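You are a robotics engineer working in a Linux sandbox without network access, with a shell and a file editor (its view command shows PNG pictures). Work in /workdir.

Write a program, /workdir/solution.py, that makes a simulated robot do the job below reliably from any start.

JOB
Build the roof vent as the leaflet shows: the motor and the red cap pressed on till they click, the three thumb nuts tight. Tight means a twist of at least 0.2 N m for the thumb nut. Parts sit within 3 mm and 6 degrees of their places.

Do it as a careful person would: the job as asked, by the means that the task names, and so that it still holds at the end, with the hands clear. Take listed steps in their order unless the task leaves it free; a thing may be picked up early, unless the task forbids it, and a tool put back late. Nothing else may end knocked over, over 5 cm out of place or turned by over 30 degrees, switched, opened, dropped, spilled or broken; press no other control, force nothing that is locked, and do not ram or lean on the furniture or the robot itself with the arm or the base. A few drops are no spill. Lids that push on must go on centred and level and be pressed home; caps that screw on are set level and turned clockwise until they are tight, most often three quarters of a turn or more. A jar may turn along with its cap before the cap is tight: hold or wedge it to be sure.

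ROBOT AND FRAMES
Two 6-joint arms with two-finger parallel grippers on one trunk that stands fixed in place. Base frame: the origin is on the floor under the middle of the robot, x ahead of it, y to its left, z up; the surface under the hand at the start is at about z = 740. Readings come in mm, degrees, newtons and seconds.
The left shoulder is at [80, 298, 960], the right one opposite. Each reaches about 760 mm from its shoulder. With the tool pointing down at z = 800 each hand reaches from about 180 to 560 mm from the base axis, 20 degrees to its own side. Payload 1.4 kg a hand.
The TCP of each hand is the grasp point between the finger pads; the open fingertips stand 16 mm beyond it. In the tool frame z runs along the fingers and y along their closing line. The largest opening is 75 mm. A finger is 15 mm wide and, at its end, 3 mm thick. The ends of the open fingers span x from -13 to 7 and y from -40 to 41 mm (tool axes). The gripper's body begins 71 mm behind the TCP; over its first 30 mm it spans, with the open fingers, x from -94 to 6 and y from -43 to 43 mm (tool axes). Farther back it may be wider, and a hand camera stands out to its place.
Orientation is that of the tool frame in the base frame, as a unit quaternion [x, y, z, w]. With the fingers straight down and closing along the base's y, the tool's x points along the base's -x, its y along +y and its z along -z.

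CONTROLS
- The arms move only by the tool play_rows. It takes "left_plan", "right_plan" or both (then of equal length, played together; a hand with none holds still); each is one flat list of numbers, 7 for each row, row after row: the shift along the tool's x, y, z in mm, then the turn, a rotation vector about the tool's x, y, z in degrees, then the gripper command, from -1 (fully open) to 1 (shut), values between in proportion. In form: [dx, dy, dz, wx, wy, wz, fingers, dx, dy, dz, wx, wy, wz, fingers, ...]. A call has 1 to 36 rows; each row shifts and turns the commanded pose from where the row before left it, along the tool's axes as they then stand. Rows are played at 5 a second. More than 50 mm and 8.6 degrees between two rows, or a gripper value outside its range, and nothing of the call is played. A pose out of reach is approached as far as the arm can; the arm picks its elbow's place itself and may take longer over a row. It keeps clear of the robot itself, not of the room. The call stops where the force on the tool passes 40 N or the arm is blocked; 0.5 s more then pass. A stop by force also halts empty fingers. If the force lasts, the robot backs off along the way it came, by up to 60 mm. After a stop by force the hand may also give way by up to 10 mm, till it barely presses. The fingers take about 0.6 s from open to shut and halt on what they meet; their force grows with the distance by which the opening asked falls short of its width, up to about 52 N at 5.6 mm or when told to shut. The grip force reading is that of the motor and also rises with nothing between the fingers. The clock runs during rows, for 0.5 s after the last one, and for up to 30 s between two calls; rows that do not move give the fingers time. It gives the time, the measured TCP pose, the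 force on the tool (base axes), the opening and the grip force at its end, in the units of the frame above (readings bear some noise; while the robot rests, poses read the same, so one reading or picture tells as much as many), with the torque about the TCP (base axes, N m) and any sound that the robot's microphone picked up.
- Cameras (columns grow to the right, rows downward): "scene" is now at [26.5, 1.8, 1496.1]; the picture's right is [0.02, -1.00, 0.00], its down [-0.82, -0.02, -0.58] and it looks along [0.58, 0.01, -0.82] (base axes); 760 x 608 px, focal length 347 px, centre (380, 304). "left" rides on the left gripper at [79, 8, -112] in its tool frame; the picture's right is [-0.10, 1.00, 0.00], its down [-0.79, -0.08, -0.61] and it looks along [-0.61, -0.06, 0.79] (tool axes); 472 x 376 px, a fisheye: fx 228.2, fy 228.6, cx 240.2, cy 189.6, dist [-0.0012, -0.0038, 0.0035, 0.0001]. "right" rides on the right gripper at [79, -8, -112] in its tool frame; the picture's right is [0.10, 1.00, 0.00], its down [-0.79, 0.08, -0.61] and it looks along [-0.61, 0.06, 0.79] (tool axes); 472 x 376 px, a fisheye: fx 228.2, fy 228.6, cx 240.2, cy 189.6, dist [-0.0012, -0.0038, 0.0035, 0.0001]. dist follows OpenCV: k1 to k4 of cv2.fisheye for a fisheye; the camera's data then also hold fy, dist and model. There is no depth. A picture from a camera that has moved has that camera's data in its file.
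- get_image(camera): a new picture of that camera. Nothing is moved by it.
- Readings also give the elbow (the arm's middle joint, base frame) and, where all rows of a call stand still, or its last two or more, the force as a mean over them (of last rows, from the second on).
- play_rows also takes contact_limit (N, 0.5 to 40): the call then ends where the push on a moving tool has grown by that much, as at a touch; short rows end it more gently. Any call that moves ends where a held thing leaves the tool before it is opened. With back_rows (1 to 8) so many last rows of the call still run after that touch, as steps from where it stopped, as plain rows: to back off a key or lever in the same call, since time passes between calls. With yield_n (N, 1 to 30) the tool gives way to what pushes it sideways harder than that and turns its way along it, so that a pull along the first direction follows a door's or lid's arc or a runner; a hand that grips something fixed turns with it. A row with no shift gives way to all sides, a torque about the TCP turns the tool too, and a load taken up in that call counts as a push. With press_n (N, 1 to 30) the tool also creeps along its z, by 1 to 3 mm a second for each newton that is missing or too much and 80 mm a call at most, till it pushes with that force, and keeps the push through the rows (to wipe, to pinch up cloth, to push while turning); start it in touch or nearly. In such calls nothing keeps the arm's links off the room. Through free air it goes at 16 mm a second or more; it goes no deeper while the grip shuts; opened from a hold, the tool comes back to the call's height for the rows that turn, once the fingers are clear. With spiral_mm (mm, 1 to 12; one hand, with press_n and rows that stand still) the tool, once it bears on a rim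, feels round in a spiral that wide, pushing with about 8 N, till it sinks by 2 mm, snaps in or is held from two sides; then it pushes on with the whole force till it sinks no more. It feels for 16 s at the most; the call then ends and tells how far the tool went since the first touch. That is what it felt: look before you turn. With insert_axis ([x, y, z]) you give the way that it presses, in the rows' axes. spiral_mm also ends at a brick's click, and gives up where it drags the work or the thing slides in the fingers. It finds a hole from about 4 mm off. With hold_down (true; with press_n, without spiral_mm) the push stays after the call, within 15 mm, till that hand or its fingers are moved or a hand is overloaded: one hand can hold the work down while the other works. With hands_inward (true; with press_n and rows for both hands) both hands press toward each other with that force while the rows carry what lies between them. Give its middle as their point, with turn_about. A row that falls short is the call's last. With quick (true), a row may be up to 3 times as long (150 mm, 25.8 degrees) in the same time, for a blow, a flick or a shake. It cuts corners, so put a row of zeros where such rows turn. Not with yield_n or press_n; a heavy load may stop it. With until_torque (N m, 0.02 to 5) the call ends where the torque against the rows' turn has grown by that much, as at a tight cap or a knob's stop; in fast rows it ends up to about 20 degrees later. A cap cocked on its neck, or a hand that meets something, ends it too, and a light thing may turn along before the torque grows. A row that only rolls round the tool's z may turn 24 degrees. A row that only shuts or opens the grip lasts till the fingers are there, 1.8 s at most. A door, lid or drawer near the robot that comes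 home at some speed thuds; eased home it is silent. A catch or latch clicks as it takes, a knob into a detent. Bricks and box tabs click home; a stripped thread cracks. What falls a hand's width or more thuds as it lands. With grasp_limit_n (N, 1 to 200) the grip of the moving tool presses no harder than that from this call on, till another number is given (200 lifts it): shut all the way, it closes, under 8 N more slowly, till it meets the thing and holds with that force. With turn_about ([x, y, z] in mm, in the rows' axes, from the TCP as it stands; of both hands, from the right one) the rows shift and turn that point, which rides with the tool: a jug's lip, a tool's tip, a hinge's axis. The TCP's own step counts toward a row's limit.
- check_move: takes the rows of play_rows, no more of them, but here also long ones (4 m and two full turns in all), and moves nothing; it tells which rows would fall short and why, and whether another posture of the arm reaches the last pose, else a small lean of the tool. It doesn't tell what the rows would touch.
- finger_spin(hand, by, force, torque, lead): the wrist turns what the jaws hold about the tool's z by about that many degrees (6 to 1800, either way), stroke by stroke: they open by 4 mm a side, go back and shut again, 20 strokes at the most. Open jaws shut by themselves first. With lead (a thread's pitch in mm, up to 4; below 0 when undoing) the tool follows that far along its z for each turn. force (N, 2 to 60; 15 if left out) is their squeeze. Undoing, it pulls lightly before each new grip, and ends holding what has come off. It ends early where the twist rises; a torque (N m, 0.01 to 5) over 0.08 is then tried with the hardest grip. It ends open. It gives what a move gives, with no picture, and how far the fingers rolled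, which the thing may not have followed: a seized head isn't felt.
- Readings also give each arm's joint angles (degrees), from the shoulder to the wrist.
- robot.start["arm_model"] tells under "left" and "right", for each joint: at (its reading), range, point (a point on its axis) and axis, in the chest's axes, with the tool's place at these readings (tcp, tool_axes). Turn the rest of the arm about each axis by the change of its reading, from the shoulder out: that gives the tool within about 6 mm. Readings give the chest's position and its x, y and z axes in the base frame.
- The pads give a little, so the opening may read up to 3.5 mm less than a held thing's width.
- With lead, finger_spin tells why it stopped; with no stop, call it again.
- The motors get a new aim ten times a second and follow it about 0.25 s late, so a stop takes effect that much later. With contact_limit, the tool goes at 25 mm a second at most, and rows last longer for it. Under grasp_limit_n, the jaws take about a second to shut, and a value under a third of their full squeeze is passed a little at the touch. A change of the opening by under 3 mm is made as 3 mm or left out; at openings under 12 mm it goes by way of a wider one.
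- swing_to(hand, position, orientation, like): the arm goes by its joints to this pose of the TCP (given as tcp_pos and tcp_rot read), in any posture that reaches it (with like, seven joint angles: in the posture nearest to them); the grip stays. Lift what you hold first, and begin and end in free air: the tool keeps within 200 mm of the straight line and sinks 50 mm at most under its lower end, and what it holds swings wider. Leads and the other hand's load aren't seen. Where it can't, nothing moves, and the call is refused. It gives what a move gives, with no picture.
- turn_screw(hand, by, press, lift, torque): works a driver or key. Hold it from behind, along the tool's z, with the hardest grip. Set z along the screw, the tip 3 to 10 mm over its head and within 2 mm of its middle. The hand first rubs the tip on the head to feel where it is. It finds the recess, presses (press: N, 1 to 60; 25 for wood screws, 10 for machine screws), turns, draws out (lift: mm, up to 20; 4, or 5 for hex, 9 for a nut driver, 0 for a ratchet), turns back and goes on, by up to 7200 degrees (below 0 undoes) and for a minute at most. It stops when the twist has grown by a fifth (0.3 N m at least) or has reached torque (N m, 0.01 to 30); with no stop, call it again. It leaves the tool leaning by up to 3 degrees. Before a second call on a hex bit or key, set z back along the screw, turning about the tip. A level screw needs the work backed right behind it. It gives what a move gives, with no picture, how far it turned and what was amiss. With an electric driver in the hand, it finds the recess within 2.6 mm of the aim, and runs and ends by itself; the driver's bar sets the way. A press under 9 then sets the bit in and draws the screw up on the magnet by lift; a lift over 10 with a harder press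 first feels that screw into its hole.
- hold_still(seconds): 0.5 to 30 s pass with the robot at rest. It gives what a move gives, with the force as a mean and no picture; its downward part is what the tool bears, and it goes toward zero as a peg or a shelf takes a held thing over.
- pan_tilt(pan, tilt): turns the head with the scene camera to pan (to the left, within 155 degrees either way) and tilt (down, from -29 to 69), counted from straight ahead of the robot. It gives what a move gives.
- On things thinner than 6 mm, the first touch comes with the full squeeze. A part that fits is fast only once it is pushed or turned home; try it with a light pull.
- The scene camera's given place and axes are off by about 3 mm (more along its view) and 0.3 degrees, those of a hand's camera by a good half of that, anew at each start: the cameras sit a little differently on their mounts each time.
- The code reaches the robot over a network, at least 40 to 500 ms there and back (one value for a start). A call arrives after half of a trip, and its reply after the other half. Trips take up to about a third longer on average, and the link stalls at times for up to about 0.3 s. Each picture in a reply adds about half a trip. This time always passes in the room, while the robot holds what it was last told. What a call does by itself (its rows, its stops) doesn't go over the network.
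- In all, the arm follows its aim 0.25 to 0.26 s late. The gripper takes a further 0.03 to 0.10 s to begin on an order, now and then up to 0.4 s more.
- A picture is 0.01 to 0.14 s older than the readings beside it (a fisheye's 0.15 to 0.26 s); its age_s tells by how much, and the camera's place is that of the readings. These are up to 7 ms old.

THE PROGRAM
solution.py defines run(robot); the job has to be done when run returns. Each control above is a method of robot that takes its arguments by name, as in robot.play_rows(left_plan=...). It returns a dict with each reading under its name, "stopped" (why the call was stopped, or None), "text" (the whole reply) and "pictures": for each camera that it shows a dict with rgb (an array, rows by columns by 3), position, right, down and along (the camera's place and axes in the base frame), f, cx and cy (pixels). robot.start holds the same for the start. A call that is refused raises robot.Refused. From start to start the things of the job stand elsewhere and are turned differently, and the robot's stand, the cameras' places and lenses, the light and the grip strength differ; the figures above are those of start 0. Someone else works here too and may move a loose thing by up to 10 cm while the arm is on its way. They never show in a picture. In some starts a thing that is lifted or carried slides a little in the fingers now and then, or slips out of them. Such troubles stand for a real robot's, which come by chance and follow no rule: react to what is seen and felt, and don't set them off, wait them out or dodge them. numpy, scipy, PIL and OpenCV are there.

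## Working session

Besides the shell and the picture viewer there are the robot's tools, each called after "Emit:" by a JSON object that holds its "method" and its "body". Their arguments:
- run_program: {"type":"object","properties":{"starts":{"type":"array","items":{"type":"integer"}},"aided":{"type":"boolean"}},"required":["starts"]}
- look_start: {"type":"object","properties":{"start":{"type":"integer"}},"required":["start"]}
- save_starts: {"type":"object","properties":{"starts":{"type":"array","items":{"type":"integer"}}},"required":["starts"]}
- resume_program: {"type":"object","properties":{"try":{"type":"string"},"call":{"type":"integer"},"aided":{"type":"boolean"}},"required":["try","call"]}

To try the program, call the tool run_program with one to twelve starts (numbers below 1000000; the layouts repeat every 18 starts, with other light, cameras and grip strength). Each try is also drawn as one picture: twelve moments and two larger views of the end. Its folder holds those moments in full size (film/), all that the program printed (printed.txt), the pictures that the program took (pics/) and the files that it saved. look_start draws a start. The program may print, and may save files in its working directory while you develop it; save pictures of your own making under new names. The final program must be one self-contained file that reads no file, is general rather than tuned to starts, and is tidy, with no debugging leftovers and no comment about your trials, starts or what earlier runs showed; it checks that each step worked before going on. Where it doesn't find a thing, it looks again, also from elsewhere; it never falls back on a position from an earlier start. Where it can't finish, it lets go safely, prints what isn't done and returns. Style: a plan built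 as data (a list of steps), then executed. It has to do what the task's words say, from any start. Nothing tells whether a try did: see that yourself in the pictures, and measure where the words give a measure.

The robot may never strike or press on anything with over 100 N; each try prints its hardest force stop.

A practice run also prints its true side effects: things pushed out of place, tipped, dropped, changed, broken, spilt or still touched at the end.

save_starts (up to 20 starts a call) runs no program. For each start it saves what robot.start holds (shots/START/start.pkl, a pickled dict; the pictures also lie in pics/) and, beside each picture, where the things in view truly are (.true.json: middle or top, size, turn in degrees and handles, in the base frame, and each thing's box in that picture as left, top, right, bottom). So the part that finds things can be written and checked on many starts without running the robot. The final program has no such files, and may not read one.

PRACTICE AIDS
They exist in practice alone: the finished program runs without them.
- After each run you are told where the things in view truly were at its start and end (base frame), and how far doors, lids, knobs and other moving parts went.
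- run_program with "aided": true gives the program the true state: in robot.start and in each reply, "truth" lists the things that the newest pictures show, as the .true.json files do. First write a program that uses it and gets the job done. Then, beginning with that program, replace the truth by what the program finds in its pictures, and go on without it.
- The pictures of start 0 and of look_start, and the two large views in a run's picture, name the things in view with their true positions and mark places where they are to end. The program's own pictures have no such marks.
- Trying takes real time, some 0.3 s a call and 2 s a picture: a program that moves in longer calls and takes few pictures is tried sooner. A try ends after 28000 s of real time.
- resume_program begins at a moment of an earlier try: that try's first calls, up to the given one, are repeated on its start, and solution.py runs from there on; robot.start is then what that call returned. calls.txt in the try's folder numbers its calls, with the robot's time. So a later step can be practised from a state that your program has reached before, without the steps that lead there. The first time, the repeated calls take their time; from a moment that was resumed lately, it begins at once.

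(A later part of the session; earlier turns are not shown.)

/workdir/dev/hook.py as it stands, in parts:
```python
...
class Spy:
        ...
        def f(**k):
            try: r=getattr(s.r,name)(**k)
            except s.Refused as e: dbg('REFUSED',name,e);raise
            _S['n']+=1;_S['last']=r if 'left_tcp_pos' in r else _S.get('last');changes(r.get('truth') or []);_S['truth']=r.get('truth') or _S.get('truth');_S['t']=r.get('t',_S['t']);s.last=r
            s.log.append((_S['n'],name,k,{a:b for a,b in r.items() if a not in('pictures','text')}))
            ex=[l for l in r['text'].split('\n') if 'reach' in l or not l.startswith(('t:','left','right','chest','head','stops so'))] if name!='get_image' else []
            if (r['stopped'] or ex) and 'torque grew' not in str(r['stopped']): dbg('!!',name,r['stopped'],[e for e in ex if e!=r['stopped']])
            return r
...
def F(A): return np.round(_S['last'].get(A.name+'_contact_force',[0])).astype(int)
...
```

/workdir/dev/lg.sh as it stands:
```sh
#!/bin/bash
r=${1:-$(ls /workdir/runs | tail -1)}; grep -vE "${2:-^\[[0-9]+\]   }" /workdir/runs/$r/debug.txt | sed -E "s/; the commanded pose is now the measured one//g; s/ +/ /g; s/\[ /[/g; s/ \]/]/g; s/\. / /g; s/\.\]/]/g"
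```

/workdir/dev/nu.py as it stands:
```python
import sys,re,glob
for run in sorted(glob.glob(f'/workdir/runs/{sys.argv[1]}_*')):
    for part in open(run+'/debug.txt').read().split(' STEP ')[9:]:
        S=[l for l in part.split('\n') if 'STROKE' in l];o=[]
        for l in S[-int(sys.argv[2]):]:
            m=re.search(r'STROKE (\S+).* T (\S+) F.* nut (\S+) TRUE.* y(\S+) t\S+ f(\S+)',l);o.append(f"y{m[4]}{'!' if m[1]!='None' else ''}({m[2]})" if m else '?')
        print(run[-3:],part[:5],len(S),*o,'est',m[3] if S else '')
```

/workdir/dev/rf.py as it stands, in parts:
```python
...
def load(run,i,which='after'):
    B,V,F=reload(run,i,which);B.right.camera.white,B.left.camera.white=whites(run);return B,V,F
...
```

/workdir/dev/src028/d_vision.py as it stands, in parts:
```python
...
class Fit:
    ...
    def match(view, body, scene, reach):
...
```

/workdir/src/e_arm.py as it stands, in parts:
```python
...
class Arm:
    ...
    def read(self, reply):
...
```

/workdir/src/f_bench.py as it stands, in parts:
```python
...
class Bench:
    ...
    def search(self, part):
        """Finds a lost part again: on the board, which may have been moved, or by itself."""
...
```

```bash
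cd /workdir; python dev/nu.py 029 7; grep -hE "SEEN|SLID|RECOVER" runs/029_*/debug.txt | cut -c1-150 | head -50
```

```text
127 nut 0 60 y-16(0.06) y-56(0.12) y-92(0.17) y-111!(-0.1) y-111!(-0.19) y-115(0.54) y-118(0.38) est 109.6
127 nut 1 30 y-125(0.11) y-125!(-0.08) y-130(0.22) y-130!(-0.11) y-130!(-0.15) y-131(0.28) y-132(0.35) est 109.9
127 nut 2 26 y109(0.08) y16(0.1) y-78(0.08) y-141!(-0.21) y-148!(-0.11) y-153!(-0.15) y-154(0.52) est 109.6
135 nut 0 44 y20(0.08) y-35(0.06) y-89(0.14) y-94!(-0.22) y-102!(-0.42) y-110!(-0.27) y-112!(-0.26) est 110.3
135 nut 1 26 y130(0.11) y33(0.05) y-62(0.08) y-107!(-0.04) y-113!(-0.16) y-126!(-0.23) y-127!(-0.2) est 109.5
135 nut 2 26 y123(0.06) y26(0.09) y-70(0.11) y-129!(-0.34) y-131!(-0.14) y-136!(-0.15) y-137!(-0.06) est 109.9
136 nut 0 44 y-15(0.12) y-69(0.1) y-124(0.16) y-140(0.3) y-140!(-0.17) y-141(0.27) y-141!(-0.18) est 110.3
136 nut 1 34 y-154(0.08) y-154!(0.0) y-155(0.14) y-156(0.22) y-157(0.24) y-157!(-0.09) y-157!(-0.13) est 109.8
136 nut 2 32 y-167!(-0.07) y-167!(-0.09) y-167(0.16) y-167!(-0.14) y-168!(-0.16) y-168(0.16) y-168!(-0.16) est 110.1
137 nut 0 41 y-77(0.08) y-114(0.14) y-114!(-0.12) y-114!(-0.02) y-114!(-0.12) y-115!(-0.14) y-115!(-0.11) est 110.3
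137 nut 1 26 y118(0.1) y24(0.09) y-72(0.08) y-142!(-0.09) y-143!(-0.2) y-148(0.37) y-148!(-0.08) est 109.7
137 nut 2 26 y107(0.06) y12(0.1) y-83(0.07) y-156!(-0.13) y-158!(-0.17) y-162!(-0.22) y-164!(-0.11) est 110.0
138 nut 0 50 y-36(0.09) y-83(0.19) y-97(0.22) y-106(0.29) y-106(0.38) y-107(0.33) y-108(0.3) est 110.3
138 nut 1 30 y-116!(-0.1) y-124(0.19) y-125!(-0.15) y-125!(-0.12) y-125!(-0.11) y-127(0.2) y-128!(-0.13) est 110.0
138 nut 2 26 y166(0.06) y72(0.06) y-23(0.09) y-97(0.25) y-108!(-0.21) y-116(0.48) y-117(0.37) est 109.8
139 nut 0 27 y166(0.06) y75(0.06) y-15(0.06) y-100(0.52) y-105(0.54) y-106(0.4) y-107(0.44) est 108.9
139 nut 1 26 y94(0.06) y-2(0.06) y-98(0.08) y-151(0.24) y-162!(-0.19) y-163(0.58) y-163!(-0.17) est 109.7
139 nut 2 35 y174!(-0.16) y174!(-0.17) y173(0.18) y173(0.22) y172!(0.0) y172(0.15) y171!(-0.17) est 109.8
140 nut 0 55 y-8(0.08) y-50(0.05) y-91(0.09) y-117(0.51) y-117!(-0.27) y-121(0.42) y-121!(-0.35) est 110.3
140 nut 1 26 y110(0.08) y14(0.09) y-83(0.06) y-143(0.43) y-146!(-0.2) y-146!(-0.16) y-146!(-0.06) est 109.7
140 nut 2 26 y90(0.06) y-7(0.1) y-103(0.05) y-159(0.24) y-160!(-0.25) y-166!(-0.11) y-166!(-0.09) est 110.2
141 nut 0 61 y-107(0.22) y-107!(-0.18) y-108(0.21) y-108(0.21) y-109!(-0.13) y-109!(-0.14) y-109!(-0.1) est 110.3
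141 nut 1 27 y60(0.05) y-32(0.1) y-110(0.15) y-110!(0.01) y-116(0.42) y-116!(-0.12) y-117(0.37) est 109.9
141 nut 2 45 y-139(0.24) y-139(0.18) y-139(0.14) y-139!(-0.32) y-139!(-0.16) y-140!(-0.15) y-140(0.29) est 110.7
142 nut 0 44 y-32(0.07) y-87(0.09) y-134(0.15) y-149!(-0.26) y-158(0.4) y-159(0.34) y-160(0.3) est 110.3
142 nut 1 26 y106(0.05) y10(0.07) y-88(0.06) y-149!(-0.28) y-152!(-0.36) y-162(0.37) y-162!(-0.08) est 109.9
142 nut 2 26 y92(0.07) y-5(0.08) y-101(0.06) y-164!(-0.26) y-175!(-0.29) y180(0.63) y180!(-0.15) est 109.8
143 nut 0 51 y-106!(-0.25) y-106(0.12) y-107(0.14) y-107!(-0.18) y-107(0.13) y-107!(-0.19) y-108!(-0.15) est 110.3
143 nut 1 26 y144(0.09) y48(0.05) y-48(0.07) y-106!(-0.16) y-109!(-0.06) y-116(0.32) y-117(0.35) est 109.9
143 nut 2 31 y-133!(-0.17) y-136(0.17) y-136(0.14) y-137(0.22) y-137!(-0.48) y-138(0.28) y-138!(-0.1) est 110.1
150 nut 0 50 y-42(0.05) y-93(0.12) y-112!(-0.15) y-112!(-0.02) y-140(0.38) y-141(0.41) y-141!(-0.16) est 109.2
150 nut 1 28 y106!(-0.09) y8(0.09) y-88(0.09) y-136(0.41) y-136!(-0.33) y-143(0.67) y-144(0.78) est 110.1
150 nut 2 30 y112(0.06) y30(0.11) y-57(0.09) y-142(0.35) y-157(0.37) y-159(0.36) y-163(0.5) est 110.3
153 nut 0 36 y85(0.06) y19(0.07) y-46(0.1) y-97!(-0.08) y-108!(-0.07) y-119!(-0.26) y-119!(-0.32) est 110.3
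153 nut 1 26 y129(0.08) y32(0.1) y-63(0.09) y-104!(-0.13) y-115!(-0.16) y-119!(-0.3) y-120!(-0.26) est 109.9
153 nut 2 27 y23(0.07) y-71(0.06) y-136(0.12) y-137!(-0.07) y-136!(-0.48) y-138!(-0.28) y-142!(-0.01) est 109.9
[5] SEEN leaflet [879.  28. 873.] yaw -79.0 tilt 0
[66] SLID [ 1.   0.  -3.6] [ 2.4 -0.4  2.2]
[116] SEEN fly screen [687. 395. 768.] yaw -65.0 tilt 3
[121] SLID [-3.6 -0.7 -0.7] [ 1.9  0.2 -2. ]
[5] SEEN leaflet [869. -31. 873.] yaw -105.0 tilt 0
[116] SEEN fly screen [645. 381. 765.] yaw -72.0 tilt 1
[121] SLID [-3.9 -1.4  1.5] [ 0.8 -0.1 -0.4]
[5] SEEN leaflet [906. -31. 873.] yaw -91.0 tilt 0
[5] SEEN leaflet [852.  -5. 873.] yaw -87.0 tilt 0
[5] SEEN leaflet [873.  24. 873.] yaw -76.0 tilt 0
[112] SEEN fly screen [781. 355. 767.] yaw -80.0 tilt 2
[5] SEEN leaflet [911. 115. 873.] yaw -87.0 tilt 0
[266] RECOVER nut 0 Trouble('the left arm was stopped (out of reach)') ['carry_out', 'install', 'fetch', 'go', 'move', 'play']
[271] RECOVER nut 0 Trouble('the left arm was stopped (out of reach)') ['carry_out', 'install', 'fetch', 'go', 'move', 'play']
[386] RECOVER nut 0 Trouble('the thumb nut does not go in') ['carry_out', 'install', 'enter']
[5] SEEN leaflet [856.   1. 873.] yaw -94.0 tilt 0
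[114] SLID [-4.1  0.3  3.8] [ 0.5 -2.6 -0.3]
[257] RECOVER nut 0 Lost('the thumb nut slipped out of the fingers') ['carry_out', 'install', 'fetch', 'lift', 'go', 'move', 'play']
[5] SEEN leaflet [838. -17. 873.] yaw -91.0 tilt 0
[126] SLID [-3.3 -0.6  1.2] [ 0.9  0.1 -1. ]
[843] RECOVER nut 2 Trouble('the nut does not come tight') ['carry_out', 'screw_down']
[5] SEEN leaflet [874. -44. 873.] yaw -89.0 tilt 0
[50] SEEN fan wheel [643. 256. 752.] yaw -103.0 tilt 0
[51] RECOVER wheel Lost('the fan wheel is not where it was') ['carry_out', 'install', 'fetch', 'spot']
[125] SLID [-2.3  1.3  3. ] [-0.7  0.3  1.1]
[300] SLID [-1.7 -0.1  3.5] [-0. -0.  0.]
[5] SEEN leaflet [885. -23. 873.] yaw -84.0 tilt 0
[5] SEEN leaflet [833.  26. 873.] yaw -89.0 tilt 0
[60] RECOVER wheel Lost('the fan wheel is not where it was') ['carry_out', 'install', 'fetch', 'spot']
[5] SEEN leaflet [869. -30. 873.] yaw -105.0 tilt 0
[49] SEEN fan wheel [574. 270. 752.] yaw -75.0 tilt 0
[50] RECOVER wheel Lost('the fan wheel is not where it was') ['carry_out', 'install', 'fetch', 'spot']
[131] SEEN fly screen [644. 384. 765.] yaw -72.0 tilt 0
[137] SLID [-3.6  0.1  3. ] [-0.7  0.6  0.4]
```

```bash
cd /workdir; dev/lg.sh 029_start139 '  pulse' | awk '/STEP nut 0/,/STEP nut 1/' | grep -v STROKE | cut -c1-170 | head -90
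```

```text
[263] STEP nut 0
[263] SNAP nut0 t 493.4
[263] stroke l 60 [(27, 53, 1), (-63, 53, 1)]
[263] grips l 31 [(20, 53, 1), (-6, 53, 1)]
[264] move l to [300 211 925] err [1.2 -1 1.5] eq [-0 -0.1 -0.2 -0.1 -0.1 0.1] F [0 0 0] gap 75.1
[265] M63 l[-0 0.1 0.2][0.1 0 -0.1] nut 0[-0.1 -0.2 -0][0 0 0] 0.92/24 parts board[-0.1 0.4 0][0 0 -0.2] 0.78/121 vent 0.99/107 g2
[265] stroke l 60 [(27, 53, 1), (-63, 53, 1)]
[265] grips l 31 [(20, 53, 1), (-6, 53, 1)]
[266] !! play_rows None ["left hand out of reach, approached as far as the arm can: row 8 (row 8: the arm would meet the robot's body; short by 11.0 mm and 2.0 degrees)"]
[266] RECOVER nut 0 Trouble('the left arm was stopped (out of reach)') ['carry_out', 'install', 'fetch', 'go', 'move', 'play']
[266] SNAP rec266 t 507.7
[267] jaws (55.9,) gap 56.0 grip 0.2 F [1 -1 0]
[267] stroke l 60 [(27, 53, 1), (-63, 53, 1)]
[267] grips l 31 [(20, 53, 1), (-6, 53, 1)]
[269] move l to [300 211 925] err [-0.5 0.3 -0.9] eq [0.1 0.3 -0 0.2 0.2 0.3] F [-1 -1 1] gap 75.1
[270] M64 l[-0.1 -0.3 0.5][0.1 -0 -0.2] nut 0[0.3 -0.1 -0][0 0 -0] 0.79/24 parts board[0.7 1.1 0][0 0 0] 0.79/120 vent 0.99/107 g2
[270] stroke l 60 [(27, 53, 1), (-63, 53, 1)]
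[270] grips l 31 [(20, 53, 1), (-6, 53, 1)]
[271] !! play_rows None ["left hand out of reach, approached as far as the arm can: row 8 (row 8: the arm would meet the robot's body; short by 11.0 mm and 2.0 degrees)"]
[271] RECOVER nut 0 Trouble('the left arm was stopped (out of reach)') ['carry_out', 'install', 'fetch', 'go', 'move', 'play']
[271] SNAP rec271 t 520.0
[272] jaws (68.0,) gap 68.0 grip 0.1 F [0 0 0]
[272] stroke l 60 [(27, 53, 1), (-63, 53, 1)]
[272] grips l 31 [(20, 53, 1), (-6, 53, 1)]
[274] move l to [300 212 925] err [-0.6 0.9 -0.8] eq [0 0 0.2 -0 0.2 -0.5] F [0 1 0] gap 75.1
[275] M65 l[-0.1 -0.2 0.3][0.1 0 -0.1] nut 0[0 0.1 0][0 0 0] 0.92/24 parts board[-0.4 -0.5 0][0 0 -0] 0.83/121 vent 1.00/107 g2
[275] stroke l 60 [(27, 53, 1), (-63, 53, 1)]
[275] grips l 31 [(-64, 53, 1), (-6, 53, 1)]
[276] move l to [322 238 802] err [2.4 0.5 1] eq [0.1 -0.1 -0.3 0 0.2 0.1] F [1 1 0] gap 75.1
[277] M66 l[0.5 -0.7 0.9][-0.3 -0 -0] nut 0[-0.4 -0.5 -0.4][0.2 -0.1 0] 0.76/34 parts board[0 -1.3 0][0 0 -0] 0.82/120 vent 0.68/101 g2
[278] move l to [327 228 774] err [-1.7 0.8 -1.8] eq [-0.3 0.4 0.2 -0.2 -0.1 -0.3] F [-1 0 0] gap 52.9
[279] M67 l[0.3 0.2 0][0.1 0.1 0.1] nut 0[-0.2 0 -0.1][0 -0.2 -0] 0.53/38 parts board[1.1 -0.9 0][0 0 -0.5] 0.73/88 vent 0.28/72 g2
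[281] trim True 2 [-0.9 -0.2 -0.5] [0.7 0 -0.1]
[282] jaws (0, 40, 7) gap 25.9 grip 36.0 F [0 0 1]
[283] move l to [327 228 796] err [0.5 -0.6 -0.6] eq [0.1 0.4 -0.5 0.5 0 0.1] F [1 0 -1] gap 25.9
[284] move r to [240 -450 1000] err [-0.2 1.1 -0.2] eq [0.2 -0.2 0.2 -0 -0 0.2] F [0 0 -1] gap 68.0
[285] move l to [648 103 896] err [-3.1 0.3 -4] eq [0 -0 0.5 0.3 -0.2 -0] F [-3 1 0] gap 25.9
[286] move r to [582 -57 944] err [0.5 0.5 0.5] eq [-0 0 -0 -0.2 -0.2 0.1] F [0 0 0] gap 75.1
[288] M68 l[-0.3 -0.1 -0.3][0.3 -0 -0.1] r[0.6 -0.7 0.2][-0 -0.1 -0.1] nut 0[-0.4 -0 -0.1][0 0 -0] 0.51/49 vent 0.99/151 g1
[288] sight foot [-3.3 0.7 132.7] ax [0.01 -0.01] F [-2 3 0] gap 25.9 TRUE [653 102 141] y-68 t1 f133
[288] present foot [-3.3 0.7 132.7] ax [0.01 -0.01] F [-2 3 0] gap 25.9 
[292] trim True 4 [-0.4 0.4 -0.7] [0 0.9 0.1]
[294] M69 l[0.3 0.2 -0.7][-0.2 0 0.1] r[0 0 0][0 0 -0] nut 0[-0.3 -0 0.3][0 0 -0] 0.15/26 vent 0.98/150 g1
[294] sight foot [0.6 0.5 120.5] ax [0.02 0] F [0 1 -1] gap 25.9 TRUE [656 100 129] y-68 t1 f121
[294] align foot [0.6 0.5 120.5] ax [0.02 0] F [0 1 -1] gap 25.9 
[295] dip[4.7] foot [0.6 0.3 115.3] ax [0.02 -0] F [2 0 0] gap 25.9 
[296] wiggle[] foot [0 0.1 112.4] ax [0.02 -0] F [-4 0 6] gap 25.9 
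[298] M70 l[2.6 -1.2 2.5][0.2 -0.1 0.3] r[-0.2 0.3 0.1][0 0 0.1] nut 0[1.2 0 0.6][0 -0 -0] 0.12/24 vent 0.99/148 g3
[298] sight foot [2.4 -0.9 113.6] ax [0.02 -0] F [-4 0 6] gap 25.9 TRUE [656 100 123] y-68 t0 f116
[299] move l to [651 102 886] err [-0.7 -0.3 -2.1] eq [0 0.3 -0.3 0.4 -0.2 -0] F [1 0 0] gap 25.9
[308] trim False 9 [-0.2 0.1 0.3] [-0.1 2.3 0.8]
[310] M71 l[0.7 0.3 0.2][0 -0.2 0.1] r[0 -0.1 -0.2][-0 0 -0] nut 0[-0.6 0.1 -0.1][0 0 -0] 0.55/33 vent 0.97/151 g1
[310] sight foot [1.2 0.3 122.9] ax [0.04 0] F [0 0 -1] gap 25.9 TRUE [656 100 131] y-67 t1 f124
[310] align foot [1.2 0.3 122.9] ax [0.04 0] F [0 0 -1] gap 25.9 
[311] dip[7.1] foot [0.6 0.7 116.7] ax [0.05 -0] F [1 -1 1] gap 25.9 
[312] wiggle[] foot [-0.2 0.4 112.7] ax [0.05 -0] F [-2 1 5] gap 25.9 
[314] M72 l[2.3 -1.1 1.7][0 -0.2 0.3] r[-0.1 0.1 -0][0 0 0] nut 0[0.3 -0 0][-0 -0 0] 0.11/18 vent 0.97/148 g3
[314] sight foot [2 -0.7 114.2] ax [0.05 -0] F [-2 1 5] gap 25.9 TRUE [656 100 123] y-68 t0 f116
[315] move l to [650 102 886] err [-0 0.5 -1.9] eq [-0.1 0.1 0.2 -0.2 -0.1 -0.2] F [-1 1 -1] gap 25.9
[324] trim False 9 [-0.2 0.4 0.8] [0.3 2.8 -0]
[326] M73 l[0.6 -0.3 -0][-0.1 -0.1 0] r[0.1 0 0][-0 -0 -0] nut 0[-0.4 -0.1 0.6][-0 -0 0] 0.59/34 vent 0.96/151 g1
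[326] sight foot [3.4 -0.4 122.5] ax [0.05 -0] F [0 1 0] gap 25.9 TRUE [658 100 131] y-68 t0 f124
[335] trim False 9 [0.5 -0.2 0.1] [0.4 2.8 -0.2]
[337] M74 l[0.3 0.3 -0.1][0 -0 0] r[0 0 -0][0 0 -0] nut 0[-0 0.2 0.1][-0 -0 0] 0.44/34 vent 0.97/151 g1
[337] sight foot [3.2 0.1 121.7] ax [0.05 -0.01] F [2 1 -1] gap 25.9 TRUE [658 100 130] y-68 t0 f123
[337] align foot [3.2 0.1 121.7] ax [0.05 -0.01] F [2 1 -1] gap 25.9 
[338] dip[5.9] foot [1.7 0.3 114.7] ax [0.06 -0.01] F [0 0 -1] gap 25.9 
[339] wiggle[] foot [1.2 0.5 112.5] ax [0.07 -0.01] F [-3 1 6] gap 25.9 
[341] M75 l[1.8 -1.1 1.5][0 -0.1 0.3] r[-0 0.1 0.1][0 -0 0] nut 0[0.5 -0.2 -0.1][-0 -0 0] 0.00/18 vent 0.97/149 g3
[341] sight foot [2.6 -0.8 113.8] ax [0.06 -0.01] F [-3 1 6] gap 25.9 TRUE [656 100 123] y-68 t0 f116
[342] move l to [651 102 886] err [-1 0.7 -4] eq [-0 0.3 0 0.2 -0 0] F [-1 1 0] gap 25.9
[350] trim False 8 [1.1 0.6 -1] [0.3 4.8 0.4]
[352] M76 l[0.3 -0.7 -0.1][-0.1 -0.1 0] r[0.1 -0 -0][-0 -0 -0] nut 0[-0.1 0.5 0.2][0 -0 -0] 0.49/35 vent 0.97/152 g1
[352] sight foot [-0 0.3 120.6] ax [0.08 -0] F [-1 0 0] gap 25.9 TRUE [655 100 130] y-67 t1 f122
[352] align foot [-0 0.3 120.6] ax [0.08 -0] F [-1 0 0] gap 25.9 
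[353] dip[4.8] foot [-0.9 0.8 116.1] ax [0.09 -0.01] F [-2 0 0] gap 25.9 
[354] wiggle[] foot [-0.7 0.5 112.2] ax [0.09 -0.01] F [-3 0 6] gap 25.7 
[356] M77 l[2.3 -0.8 1.6][0.1 -0.2 0.2] r[-0.1 0.1 0][0 0 0] nut 0[-0 -0 -0.5][-0 0 0] 0.17/18 vent 0.99/149 g3
[356] sight foot [1.3 -0.2 114.2] ax [0.09 -0.01] F [-3 0 6] gap 25.7 TRUE [656 100 123] y-70 t0 f116
[357] move l to [650 102 886] err [0.8 -0.4 1.2] eq [-0 0.2 -0.6 0.4 -0.2 -0] F [3 0 0] gap 25.7
[359] move l to [648 104 885] err [-1.4 0.5 -4.2] eq [-0 0.4 -0.2 0.6 -0.1 0] F [2 0 -1] gap 25.7
[360] trim True 1 [-0.4 -0 0.2] [0.1 0.3 -0.1]
[362] M78 l[0.6 1.1 -0.4][0.1 -0.1 0.1] r[0 0 -0.1][-0 -0 0] nut 0[-0.3 0 0.8][-0 -0 0] 0.27/37 vent 0.97/152 g1
[362] sight foot [1.5 2.9 121.3] ax [0 -0] F [-1 0 0] gap 25.7 TRUE [657 102 131] y-70 t5 f122
[363] trim True 1 [0.3 0.1 -1.1] [-0.1 0.5 -0.3]
[365] M79 l[0 0 -0][0 0 -0] r[0 0 0][-0 -0 -0] nut 0[-0.1 0.1 0.2][0 -0 -0] 0.29/28 vent 0.97/152 g1
[365] sight foot [1.1 2 120.6] ax [0.01 0] F [0 0 0] gap 25.7 TRUE [656 101 130] y-70 t5 f121
[365] align foot [1.1 2 120.6] ax [0.01 0] F [0 0 0] gap 25.7 
[366] dip[4.8] foot [0.4 2.6 116.6] ax [0.02 -0] F [0 -1 0] gap 25.7 
[367] wiggle[] foot [-0.1 1.5 112.2] ax [0.02 -0] F [-1 0 4] gap 25.6 
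```

```bash
cd /workdir; cat > dev/tq.py <<'E'
import sys,pickle,glob,re,numpy as np
from scipy.spatial.transform import Rotation
run=glob.glob(f'/workdir/runs/{sys.argv[1]}')[0];L=pickle.load(open(run+'/calls.pkl','rb'))
txt=open(run+'/debug.txt').read().split(' STEP ')[9+int(sys.argv[2])]
S=[(int(re.match(r'\[(\d+)',l)[1]),re.search(r' y(\S+) t',l)[1]) for l in txt.split('\n') if 'STROKE' in l][-int(sys.argv[3]):]
C={c[0]:c for c in L}
for n,y in S:
    _,name,k,r=C[n];h='left' if 'left_plan' in k else 'right';b=next(C[m][3] for m in range(n-1,0,-1) if h+'_tcp_rot' in C[m][3])
    az=lambda r:np.degrees(np.arctan2(*Rotation.from_quat(r[h+'_tcp_rot']).as_matrix()[1::-1,1]))-90
    print(n,'y',y,'ut',k['until_torque'],'rows',len(k[h+'_plan'])//7,'az %.0f>%.0f'%(az(b),az(r)),'gap',r[h+'_finger_gap'],'grip',r[h+'_grip_force'],'T',r[h+'_torque'],'F',np.round(r[h+'_contact_force']),'z %.1f'%(r[h+'_tcp_pos'][2]-740),(r['stopped'] or '')[11:75])
E
python dev/tq.py 029_start143 0 17; python dev/tq.py 029_start136 2 12; python dev/tq.py 029_start141 2 24
```

```text
417 y -39 ut 0.22 rows 13 az 1>-59 gap 25.3 grip 30.3 T [-0.02, -0.11, 0.08] F [-9.  3.  0.] z 143.3 
420 y -94 ut 0.22 rows 13 az 1>-56 gap 25.5 grip 30.5 T [0.04, -0.02, -0.04] F [ 4. -1.  1.] z 144.5 row 12 (left hand): the torque grew by the amount asked; the com
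425 y -102 ut 0.22 rows 13 az 0>-58 gap 25.3 grip 38.9 T [0.0, 0.01, 0.29] F [-5.  2.  0.] z 143.2 
428 y -103 ut 0.4 rows 13 az 1>-6 gap 25.5 grip 42.6 T [0.12, -0.09, -0.12] F [-5.  2. -0.] z 142.7 row 5 (left hand): the torque grew by the amount asked; the comm
432 y -103 ut 0.4 rows 13 az 1>-58 gap 25.3 grip 41.6 T [0.05, 0.0, 0.21] F [-1.  0.  2.] z 144.1 
435 y -104 ut 0.4 rows 13 az 1>-58 gap 25.3 grip 41.2 T [0.06, 0.01, 0.16] F [-2.  2.  1.] z 143.7 
438 y -105 ut 0.4 rows 13 az 1>-58 gap 25.3 grip 41.3 T [0.03, -0.01, 0.18] F [-7.  2.  1.] z 143.4 
441 y -105 ut 0.22 rows 13 az 1>-6 gap 25.3 grip 41.2 T [0.01, -0.11, -0.06] F [-5.  4.  1.] z 143.5 row 4 (left hand): the torque grew by the amount asked; the comm
445 y -105 ut 0.4 rows 13 az 1>-58 gap 25.5 grip 41.7 T [0.06, -0.05, 0.07] F [-8.  3. -0.] z 142.8 
448 y -106 ut 0.4 rows 13 az 1>-58 gap 25.5 grip 41.7 T [-0.18, 0.06, 0.09] F [-6.  2.  0.] z 143.7 
451 y -106 ut 0.22 rows 13 az 1>-5 gap 25.3 grip 40.2 T [0.08, -0.09, -0.25] F [-6.  3.  0.] z 140.9 row 5 (left hand): the torque grew by the amount asked; the comm
455 y -106 ut 0.4 rows 13 az 1>-58 gap 25.5 grip 41.5 T [0.03, -0.1, 0.12] F [-9.  3.  1.] z 143.1 
458 y -107 ut 0.4 rows 13 az 1>-58 gap 25.5 grip 41.9 T [0.06, -0.02, 0.14] F [-5.  2.  0.] z 142.9 
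461 y -107 ut 0.22 rows 13 az 1>-6 gap 25.3 grip 39.5 T [0.02, -0.09, -0.18] F [-4.  5. -0.] z 139.6 row 4 (left hand): the torque grew by the amount asked; the comm
465 y -107 ut 0.4 rows 13 az 1>-58 gap 25.5 grip 41.5 T [0.01, -0.05, 0.13] F [-6.  2.  0.] z 142.4 
468 y -107 ut 0.4 rows 13 az 1>-14 gap 25.8 grip 42.6 T [0.07, -0.09, -0.19] F [-4.  4. -3.] z 144.1 row 6 (left hand): the torque grew by the amount asked; the comm
472 y -108 ut 0.4 rows 13 az 1>-13 gap 25.8 grip 42.2 T [0.06, -0.05, -0.15] F [-4.  3.  0.] z 143.5 row 6 (left hand): the torque grew by the amount asked; the comm
695 y 14 ut 0.22 rows 19 az 13>-83 gap 25.7 grip 28.7 T [0.02, -0.03, 0.09] F [-6.  2.  0.] z 137.4 
698 y -80 ut 0.22 rows 19 az 13>-83 gap 26.0 grip 29.1 T [0.01, 0.0, 0.02] F [-4.  1.  1.] z 137.6 
701 y -155 ut 0.22 rows 19 az 13>-82 gap 25.5 grip 26.8 T [-0.03, 0.08, 0.32] F [-6.  2.  0.] z 137.1 
705 y -165 ut 0.22 rows 19 az 12>-83 gap 25.5 grip 36.4 T [0.03, -0.2, 0.06] F [-7.  3. -0.] z 134.8 
709 y -166 ut 0.22 rows 19 az 13>-82 gap 25.7 grip 38.7 T [0.03, 0.02, 0.16] F [-5.  2.  1.] z 133.4 
712 y -167 ut 0.22 rows 19 az 13>-5 gap 25.5 grip 37.9 T [0.17, -0.14, -0.07] F [-2.  3.  1.] z 137.6 row 7 (left hand): the torque grew by the amount asked; the comm
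716 y -167 ut 0.22 rows 19 az 13>-5 gap 25.5 grip 37.8 T [0.18, -0.13, -0.09] F [-2.  3.  1.] z 138.1 row 7 (left hand): the torque grew by the amount asked; the comm
720 y -167 ut 0.4 rows 19 az 13>-83 gap 25.7 grip 39.1 T [0.06, -0.17, 0.16] F [-6.  3.  0.] z 135.2 
723 y -167 ut 0.22 rows 19 az 13>-4 gap 25.5 grip 37.4 T [0.12, -0.11, -0.14] F [-2.  3.  0.] z 138.5 row 7 (left hand): the torque grew by the amount asked; the comm
727 y -168 ut 0.4 rows 19 az 13>-10 gap 25.7 grip 39.1 T [0.08, -0.07, -0.16] F [-2.  3. -0.] z 137.5 row 8 (left hand): the torque grew by the amount asked; the comm
731 y -168 ut 0.4 rows 19 az 13>-82 gap 25.7 grip 39.1 T [0.0, 0.07, 0.16] F [-4.  1. -0.] z 135.7 
734 y -168 ut 0.4 rows 19 az 13>-9 gap 25.7 grip 38.9 T [0.11, -0.1, -0.16] F [-2.  3. -1.] z 137.6 row 8 (left hand): the torque grew by the amount asked; the comm
776 y 51 ut 0.22 rows 18 az 12>-81 gap 25.3 grip 31.5 T [-0.06, -0.07, 0.06] F [-6.  2.  0.] z 135.5 
780 y -40 ut 0.22 rows 18 az 12>-81 gap 25.4 grip 31.7 T [0.04, -0.27, 0.09] F [-9.  3.  0.] z 132.2 
784 y -124 ut 0.22 rows 18 az 11>-80 gap 25.4 grip 31.9 T [0.05, 0.08, 0.32] F [-6.  2.  0.] z 133.1 
788 y -133 ut 0.22 rows 18 az 11>-80 gap 25.4 grip 45.5 T [-0.03, 0.07, 0.14] F [-5.  2. -0.] z 134.5 
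792 y -133 ut 0.22 rows 18 az 11>-81 gap 25.6 grip 43.6 T [-0.04, 0.06, 0.16] F [-5.  2. -1.] z 133.5 
797 y -134 ut 0.22 rows 18 az 11>-81 gap 25.7 grip 32.8 T [0.06, -0.04, 0.1] F [-7.  2. -1.] z 133.1 
801 y -134 ut 0.22 rows 18 az 11>-4 gap 25.7 grip 32.3 T [0.09, -0.07, -0.09] F [-1.  2.  1.] z 134.2 row 7 (left hand): the torque grew by the amount asked; the comm
806 y -134 ut 0.22 rows 18 az 11>-80 gap 25.7 grip 44.4 T [0.04, -0.08, 0.18] F [-7.  3. -0.] z 132.6 
809 y -135 ut 0.22 rows 18 az 12>-80 gap 25.7 grip 43.9 T [0.02, 0.05, 0.19] F [-6.  2.  0.] z 134.6 
813 y -136 ut 0.22 rows 18 az 11>-80 gap 25.7 grip 44.0 T [0.0, 0.0, 0.22] F [-6.  2. -0.] z 132.3 
816 y -136 ut 0.22 rows 18 az 12>-5 gap 25.4 grip 41.8 T [0.02, -0.05, -0.08] F [-2.  2. -1.] z 134.2 row 6 (left hand): the torque grew by the amount asked; the comm
821 y -136 ut 0.22 rows 18 az 12>-80 gap 25.8 grip 44.3 T [-0.01, 0.03, 0.21] F [-6.  2.  1.] z 132.7 
824 y -136 ut 0.22 rows 18 az 12>-8 gap 25.7 grip 43.7 T [0.1, -0.05, -0.15] F [-2.  3. -0.] z 136.2 row 7 (left hand): the torque grew by the amount asked; the comm
828 y -137 ut 0.22 rows 18 az 12>-5 gap 25.4 grip 42.3 T [0.11, -0.12, -0.03] F [-3.  2. -0.] z 136.1 row 6 (left hand): the torque grew by the amount asked; the comm
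832 y -137 ut 0.4 rows 18 az 12>-81 gap 25.8 grip 44.7 T [0.0, -0.03, 0.21] F [-7.  2. -1.] z 134.6 
836 y -138 ut 0.4 rows 18 az 11>-80 gap 25.8 grip 44.2 T [0.03, -0.04, 0.24] F [-6.  2.  0.] z 133.4 
839 y -138 ut 0.4 rows 18 az 12>-81 gap 25.8 grip 44.5 T [0.06, -0.09, 0.21] F [-7.  3.  0.] z 135.0 
843 y -139 ut 0.4 rows 18 az 11>-80 gap 25.9 grip 44.9 T [-0.04, 0.01, 0.24] F [-6.  1. -0.] z 133.4 
853 y -139 ut 0.22 rows 19 az 72>-24 gap 25.9 grip 33.0 T [0.06, -0.01, 0.18] F [-4. -6.  0.] z 133.7 
856 y -139 ut 0.22 rows 19 az 72>-24 gap 25.9 grip 33.2 T [-0.07, 0.05, 0.14] F [-1. -2.  1.] z 132.4 
860 y -139 ut 0.22 rows 19 az 71>68 gap 25.9 grip 44.6 T [0.02, 0.01, -0.32] F [-4.  0. -0.] z 133.3 row 4 (right hand): the torque grew by the amount asked; the com
864 y -139 ut 0.22 rows 19 az 71>46 gap 25.7 grip 43.3 T [0.13, 0.04, -0.16] F [-2.  0. -0.] z 134.4 row 9 (right hand): the torque grew by the amount asked; the com
868 y -140 ut 0.4 rows 19 az 71>46 gap 25.7 grip 43.7 T [0.09, 0.06, -0.15] F [-3.  0.  0.] z 135.6 row 9 (right hand): the torque grew by the amount asked; the com
872 y -140 ut 0.4 rows 19 az 72>-24 gap 25.8 grip 49.8 T [0.01, -0.01, 0.29] F [-3. -4. -0.] z 134.2 
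```

```bash
cd /workdir; python - <<'E'
import pickle
L=pickle.load(open('runs/029_start143/calls.pkl','rb'))
print([t for t in L[470][3]['truth'] if 'nut' in t['name']][:1])
E
cat > dev/seat.py <<'E'
import sys,re,glob
for run in sorted(glob.glob(f'/workdir/runs/{sys.argv[1]}_*')):
    for part in open(run+'/debug.txt').read().split(' STEP ')[9:]:
        Ls=part.split('\n');S=[l for l in Ls if 'STROKE' in l]
        if not S: continue
        y0=int(re.search(r' y(\S+) t',[l for l in Ls if 'sight foot' in l][-1])[1])
        M=[re.search(r'STROKE (\S+).* grip (\S+) T (\S+) F.* nut (\S+) TRUE.* y(\S+) t\S+ f(\S+)',l) for l in S];M=[m for m in M if m]
        tot=[];y=y0;a=0
        for m in M: d=(y-int(m[5])+20)%360-20;a+=d;y=int(m[5]);tot.append((a,d,m))
        k=next(i for i in range(len(tot)) if tot[i][0]>tot[-1][0]-45)
        print(run[-3:],part[:5],'y0',y0,'total',tot[-1][0],':',*[f"{a-2160}{'!' if m[1]!='None' else '(%s)'%m[3]}" for a,d,m in tot[k:k+8]])
E
python dev/seat.py 029
```

```text
[{'name': 'thumb nut', 'centre': [437.0, 292.0, 759.0], 'size': [27.0, 27.0, 15.0], 'yaw': -76.0, 'tilt': 0, 'foot_top_z': [752.0, 767.0]}]
127 nut 0 y0 -88 total 2190 : 4(0.17) 23! 23! 27(0.54) 30(0.38)
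127 nut 1 y0 -93 total 2199 : 31(0.1) 32(0.11) 32! 37(0.22) 37! 37! 38(0.28) 39(0.35)
127 nut 2 y0 -114 total 2200 : 27! 34! 39! 40(0.52)
135 nut 0 y0 -80 total 2192 : 9(0.14) 14! 22! 30! 32!
135 nut 1 y0 -87 total 2200 : 20! 26! 39! 40!
135 nut 2 y0 -104 total 2193 : 25! 27! 32! 33!
136 nut 0 y0 -115 total 2186 : 9(0.16) 25(0.3) 25! 26(0.27) 26!
136 nut 1 y0 -120 total 2197 : 27(0.32) 28! 33(0.1) 33! 34(0.11) 34(0.08) 34! 35(0.14)
136 nut 2 y0 -131 total 2197 : 24(0.32) 34(0.06) 35(0.16) 36! 36! 36(0.16) 36! 37!
137 nut 0 y0 -90 total 2185 : -13(0.08) 24(0.14) 24! 24! 24! 25! 25!
137 nut 1 y0 -116 total 2192 : 26! 27! 32(0.37) 32!
137 nut 2 y0 -131 total 2193 : 25! 27! 31! 33!
138 nut 0 y0 -73 total 2195 : 10(0.19) 24(0.22) 33(0.29) 33(0.38) 34(0.33) 35(0.3)
138 nut 1 y0 -87 total 2201 : 29(0.22) 29! 37(0.19) 38! 38! 38! 40(0.2) 41!
138 nut 2 y0 -73 total 2204 : 24(0.25) 35! 43(0.48) 44(0.37)
139 nut 0 y0 -77 total 2190 : 23(0.52) 28(0.54) 29(0.4) 30(0.44)
139 nut 1 y0 -122 total 2201 : 29(0.24) 40! 41(0.58) 41!
139 nut 2 y0 -148 total 2201 : 29(0.37) 30! 35(0.26) 36(0.22) 37(0.13) 38(0.2) 38! 38!
140 nut 0 y0 -87 total 2194 : 4(0.09) 30(0.51) 30! 34(0.42) 34!
140 nut 1 y0 -109 total 2197 : 34(0.43) 37! 37! 37!
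140 nut 2 y0 -128 total 2198 : 31(0.24) 32! 38! 38!
141 nut 0 y0 -76 total 2193 : 18(0.37) 27(0.08) 28(0.07) 28(0.1) 28(0.05) 29(0.12) 29! 29(0.14)
141 nut 1 y0 -85 total 2192 : 25(0.15) 25! 31(0.42) 31! 32(0.37)
141 nut 2 y0 -98 total 2202 : 26(0.32) 35(0.14) 35(0.16) 36(0.1) 36! 36(0.18) 37(0.19) 38(0.22)
142 nut 0 y0 -122 total 2198 : 12(0.15) 27! 36(0.4) 37(0.34) 38(0.3)
142 nut 1 y0 -120 total 2202 : 29! 32! 42(0.37) 42!
142 nut 2 y0 -137 total 2203 : 27! 38! 43(0.63) 43!
143 nut 0 y0 -75 total 2193 : 19! 27(0.29) 28! 28(0.21) 29(0.16) 30(0.18) 30! 30(0.07)
143 nut 1 y0 -83 total 2194 : 23! 26! 33(0.32) 34(0.35)
143 nut 2 y0 -100 total 2198 : 26(0.31) 33! 33! 36(0.17) 36(0.14) 37(0.22) 37! 38(0.28)
150 nut 0 y0 -98 total 2203 : 14! 14! 42(0.38) 43(0.41) 43!
150 nut 1 y0 -96 total 2208 : 40(0.41) 40! 47(0.67) 48(0.78)
150 nut 2 y0 -112 total 2211 : 30(0.35) 45(0.37) 47(0.36) 51(0.5)
153 nut 0 y0 -86 total 2193 : 11! 22! 33! 33!
153 nut 1 y0 -87 total 2193 : 17! 28! 32! 33!
153 nut 2 y0 -105 total 2197 : 31(0.12) 32! 31! 33! 37!
```

```bash
cd /workdir; cat > /tmp/ramp.py <<'E'
import sys,re,glob,numpy as np
P=[];ST=[]
for run in sorted(glob.glob(f'/workdir/runs/02[4589]_*')):
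    for part in open(run+'/debug.txt').read().split(' STEP ')[9:]:
        Ls=part.split('\n');S=[l for l in Ls if 'STROKE' in l]
        if len(S)<15: continue
        try: y0=int(re.search(r' y(\S+) t',[l for l in Ls if 'sight foot' in l][-1])[1])
        except: continue
        M=[re.search(r'STROKE (\S+).* grip (\S+) T (\S+) F.* nut (\S+) TRUE.* y(\S+) t\S+ f(\S+)',l) for l in S];M=[m for m in M if m]
        tot=[];y=y0;a=0
        for m in M: d=(y-int(m[5])+20)%360-20;a+=d;y=int(m[5]);tot.append((a-2160,d,m))
        if not 0<tot[-1][0]<80: continue
        full=np.median([t[1] for t in tot[:15]])
        for a,d,m in tot:
            if -60<a and m[1]=='None' and d>.75*full: P.append((a,float(m[3]),round(d/full,2),run[-3:],part[4]))
            if -60<a and m[1]!='None' and d>10: ST.append((a,d,part[4]))
print(*[f'{a}:{t}({r},n{n})' for a,t,r,s,n in sorted(P)])
print(*[f'{a}(n{n})' for a,d,n in sorted(ST)])
E
python /tmp/ramp.py
```

```text
-58:0.04(0.98,n2) -58:0.09(1.01,n2) -56:0.05(1.0,n0) -55:0.09(1.04,n2) -55:0.11(1.03,n0) -53:0.03(1.0,n1) -53:0.1(0.97,n1) -52:0.08(0.99,n2) -51:0.02(0.99,n2) -51:0.08(0.98,n0) -50:0.09(1.0,n2) -49:0.06(0.98,n0) -48:0.07(1.0,n2) -46:0.08(1.0,n0) -46:0.1(1.0,n0) -45:0.06(1.02,n0) -44:0.08(1.01,n1) -43:0.1(1.0,n0) -42:0.07(1.01,n1) -40:0.1(0.98,n0) -37:0.05(1.0,n0) -37:0.09(0.96,n0) -36:0.06(1.0,n2) -36:0.08(0.98,n2) -36:0.08(1.02,n0) -36:0.12(1.01,n1) -35:0.07(1.0,n1) -35:0.08(1.02,n0) -35:0.09(1.02,n0) -34:0.06(0.99,n2) -34:0.11(1.01,n2) -32:0.06(1.02,n1) -32:0.12(1.05,n0) -28:0.09(1.03,n2) -27:0.09(0.95,n1) -26:0.04(1.0,n1) -26:0.06(1.01,n1) -25:0.05(1.0,n2) -25:0.08(0.99,n1) -24:0.06(0.99,n2) -24:0.08(1.0,n1) -24:0.09(0.98,n1) -23:0.08(1.0,n0) -18:0.09(1.01,n2) -17:0.07(1.01,n2) -17:0.1(1.0,n0) -16:0.06(1.03,n0) -15:0.12(0.98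,n0) -14:0.1(0.96,n2) -14:0.11(0.94,n0) -13:0.08(0.97,n0) -11:0.14(1.0,n0) -8:0.09(1.0,n1) -6:0.1(1.02,n1) -5:0.09(0.98,n2) -5:0.11(0.98,n2) -5:0.12(1.06,n0) -3:0.1(0.97,n2) -3:0.1(1.0,n0) -3:0.11(0.99,n1) -2:0.13(0.99,n1) -1:0.11(0.97,n1) 1:0.08(0.98,n2) 1:0.2(1.0,n0) 4:0.09(0.98,n0) 4:0.14(0.96,n0) 4:0.17(0.95,n0) 5:0.03(1.0,n1) 5:0.08(1.0,n1) 6:0.14(0.96,n0) 9:0.14(1.0,n0) 9:0.16(1.02,n0) 10:0.17(1.0,n0) 10:0.19(0.98,n0) 12:0.11(0.96,n0) 12:0.15(0.87,n0) 13:0.13(1.0,n1) 13:0.24(0.98,n0) 15:0.26(1.0,n1) 18:0.37(0.8,n0) 20:0.15(0.95,n2) 21:0.41(0.97,n0) 23:0.37(0.95,n1) 23:0.52(0.94,n0) 24:0.25(0.78,n2) 24:0.32(0.79,n2) 25:0.15(0.82,n1) 25:0.22(0.88,n2) 26:0.31(0.82,n2) 26:0.32(0.93,n2) 28:0.11(0.84,n1) 30:0.35(1.01,n2) 31:0.1(0.77,n1) 72:0.17(0.92,n0)
2(n0) 4(n2) 11(n0) 14(n0) 14(n0) 14(n0) 17(n1) 19(n0) 20(n2) 20(n1) 22(n0) 23(n0) 23(n2) 23(n1) 25(n2) 25(n2) 26(n1) 26(n1) 26(n1) 27(n0) 27(n1) 27(n2) 27(n2) 28(n1) 29(n1) 29(n1) 31(n0) 31(n2) 31(n1) 33(n0) 35(n2) 37(n1) 38(n2) 39(n1) 40(n1)
```

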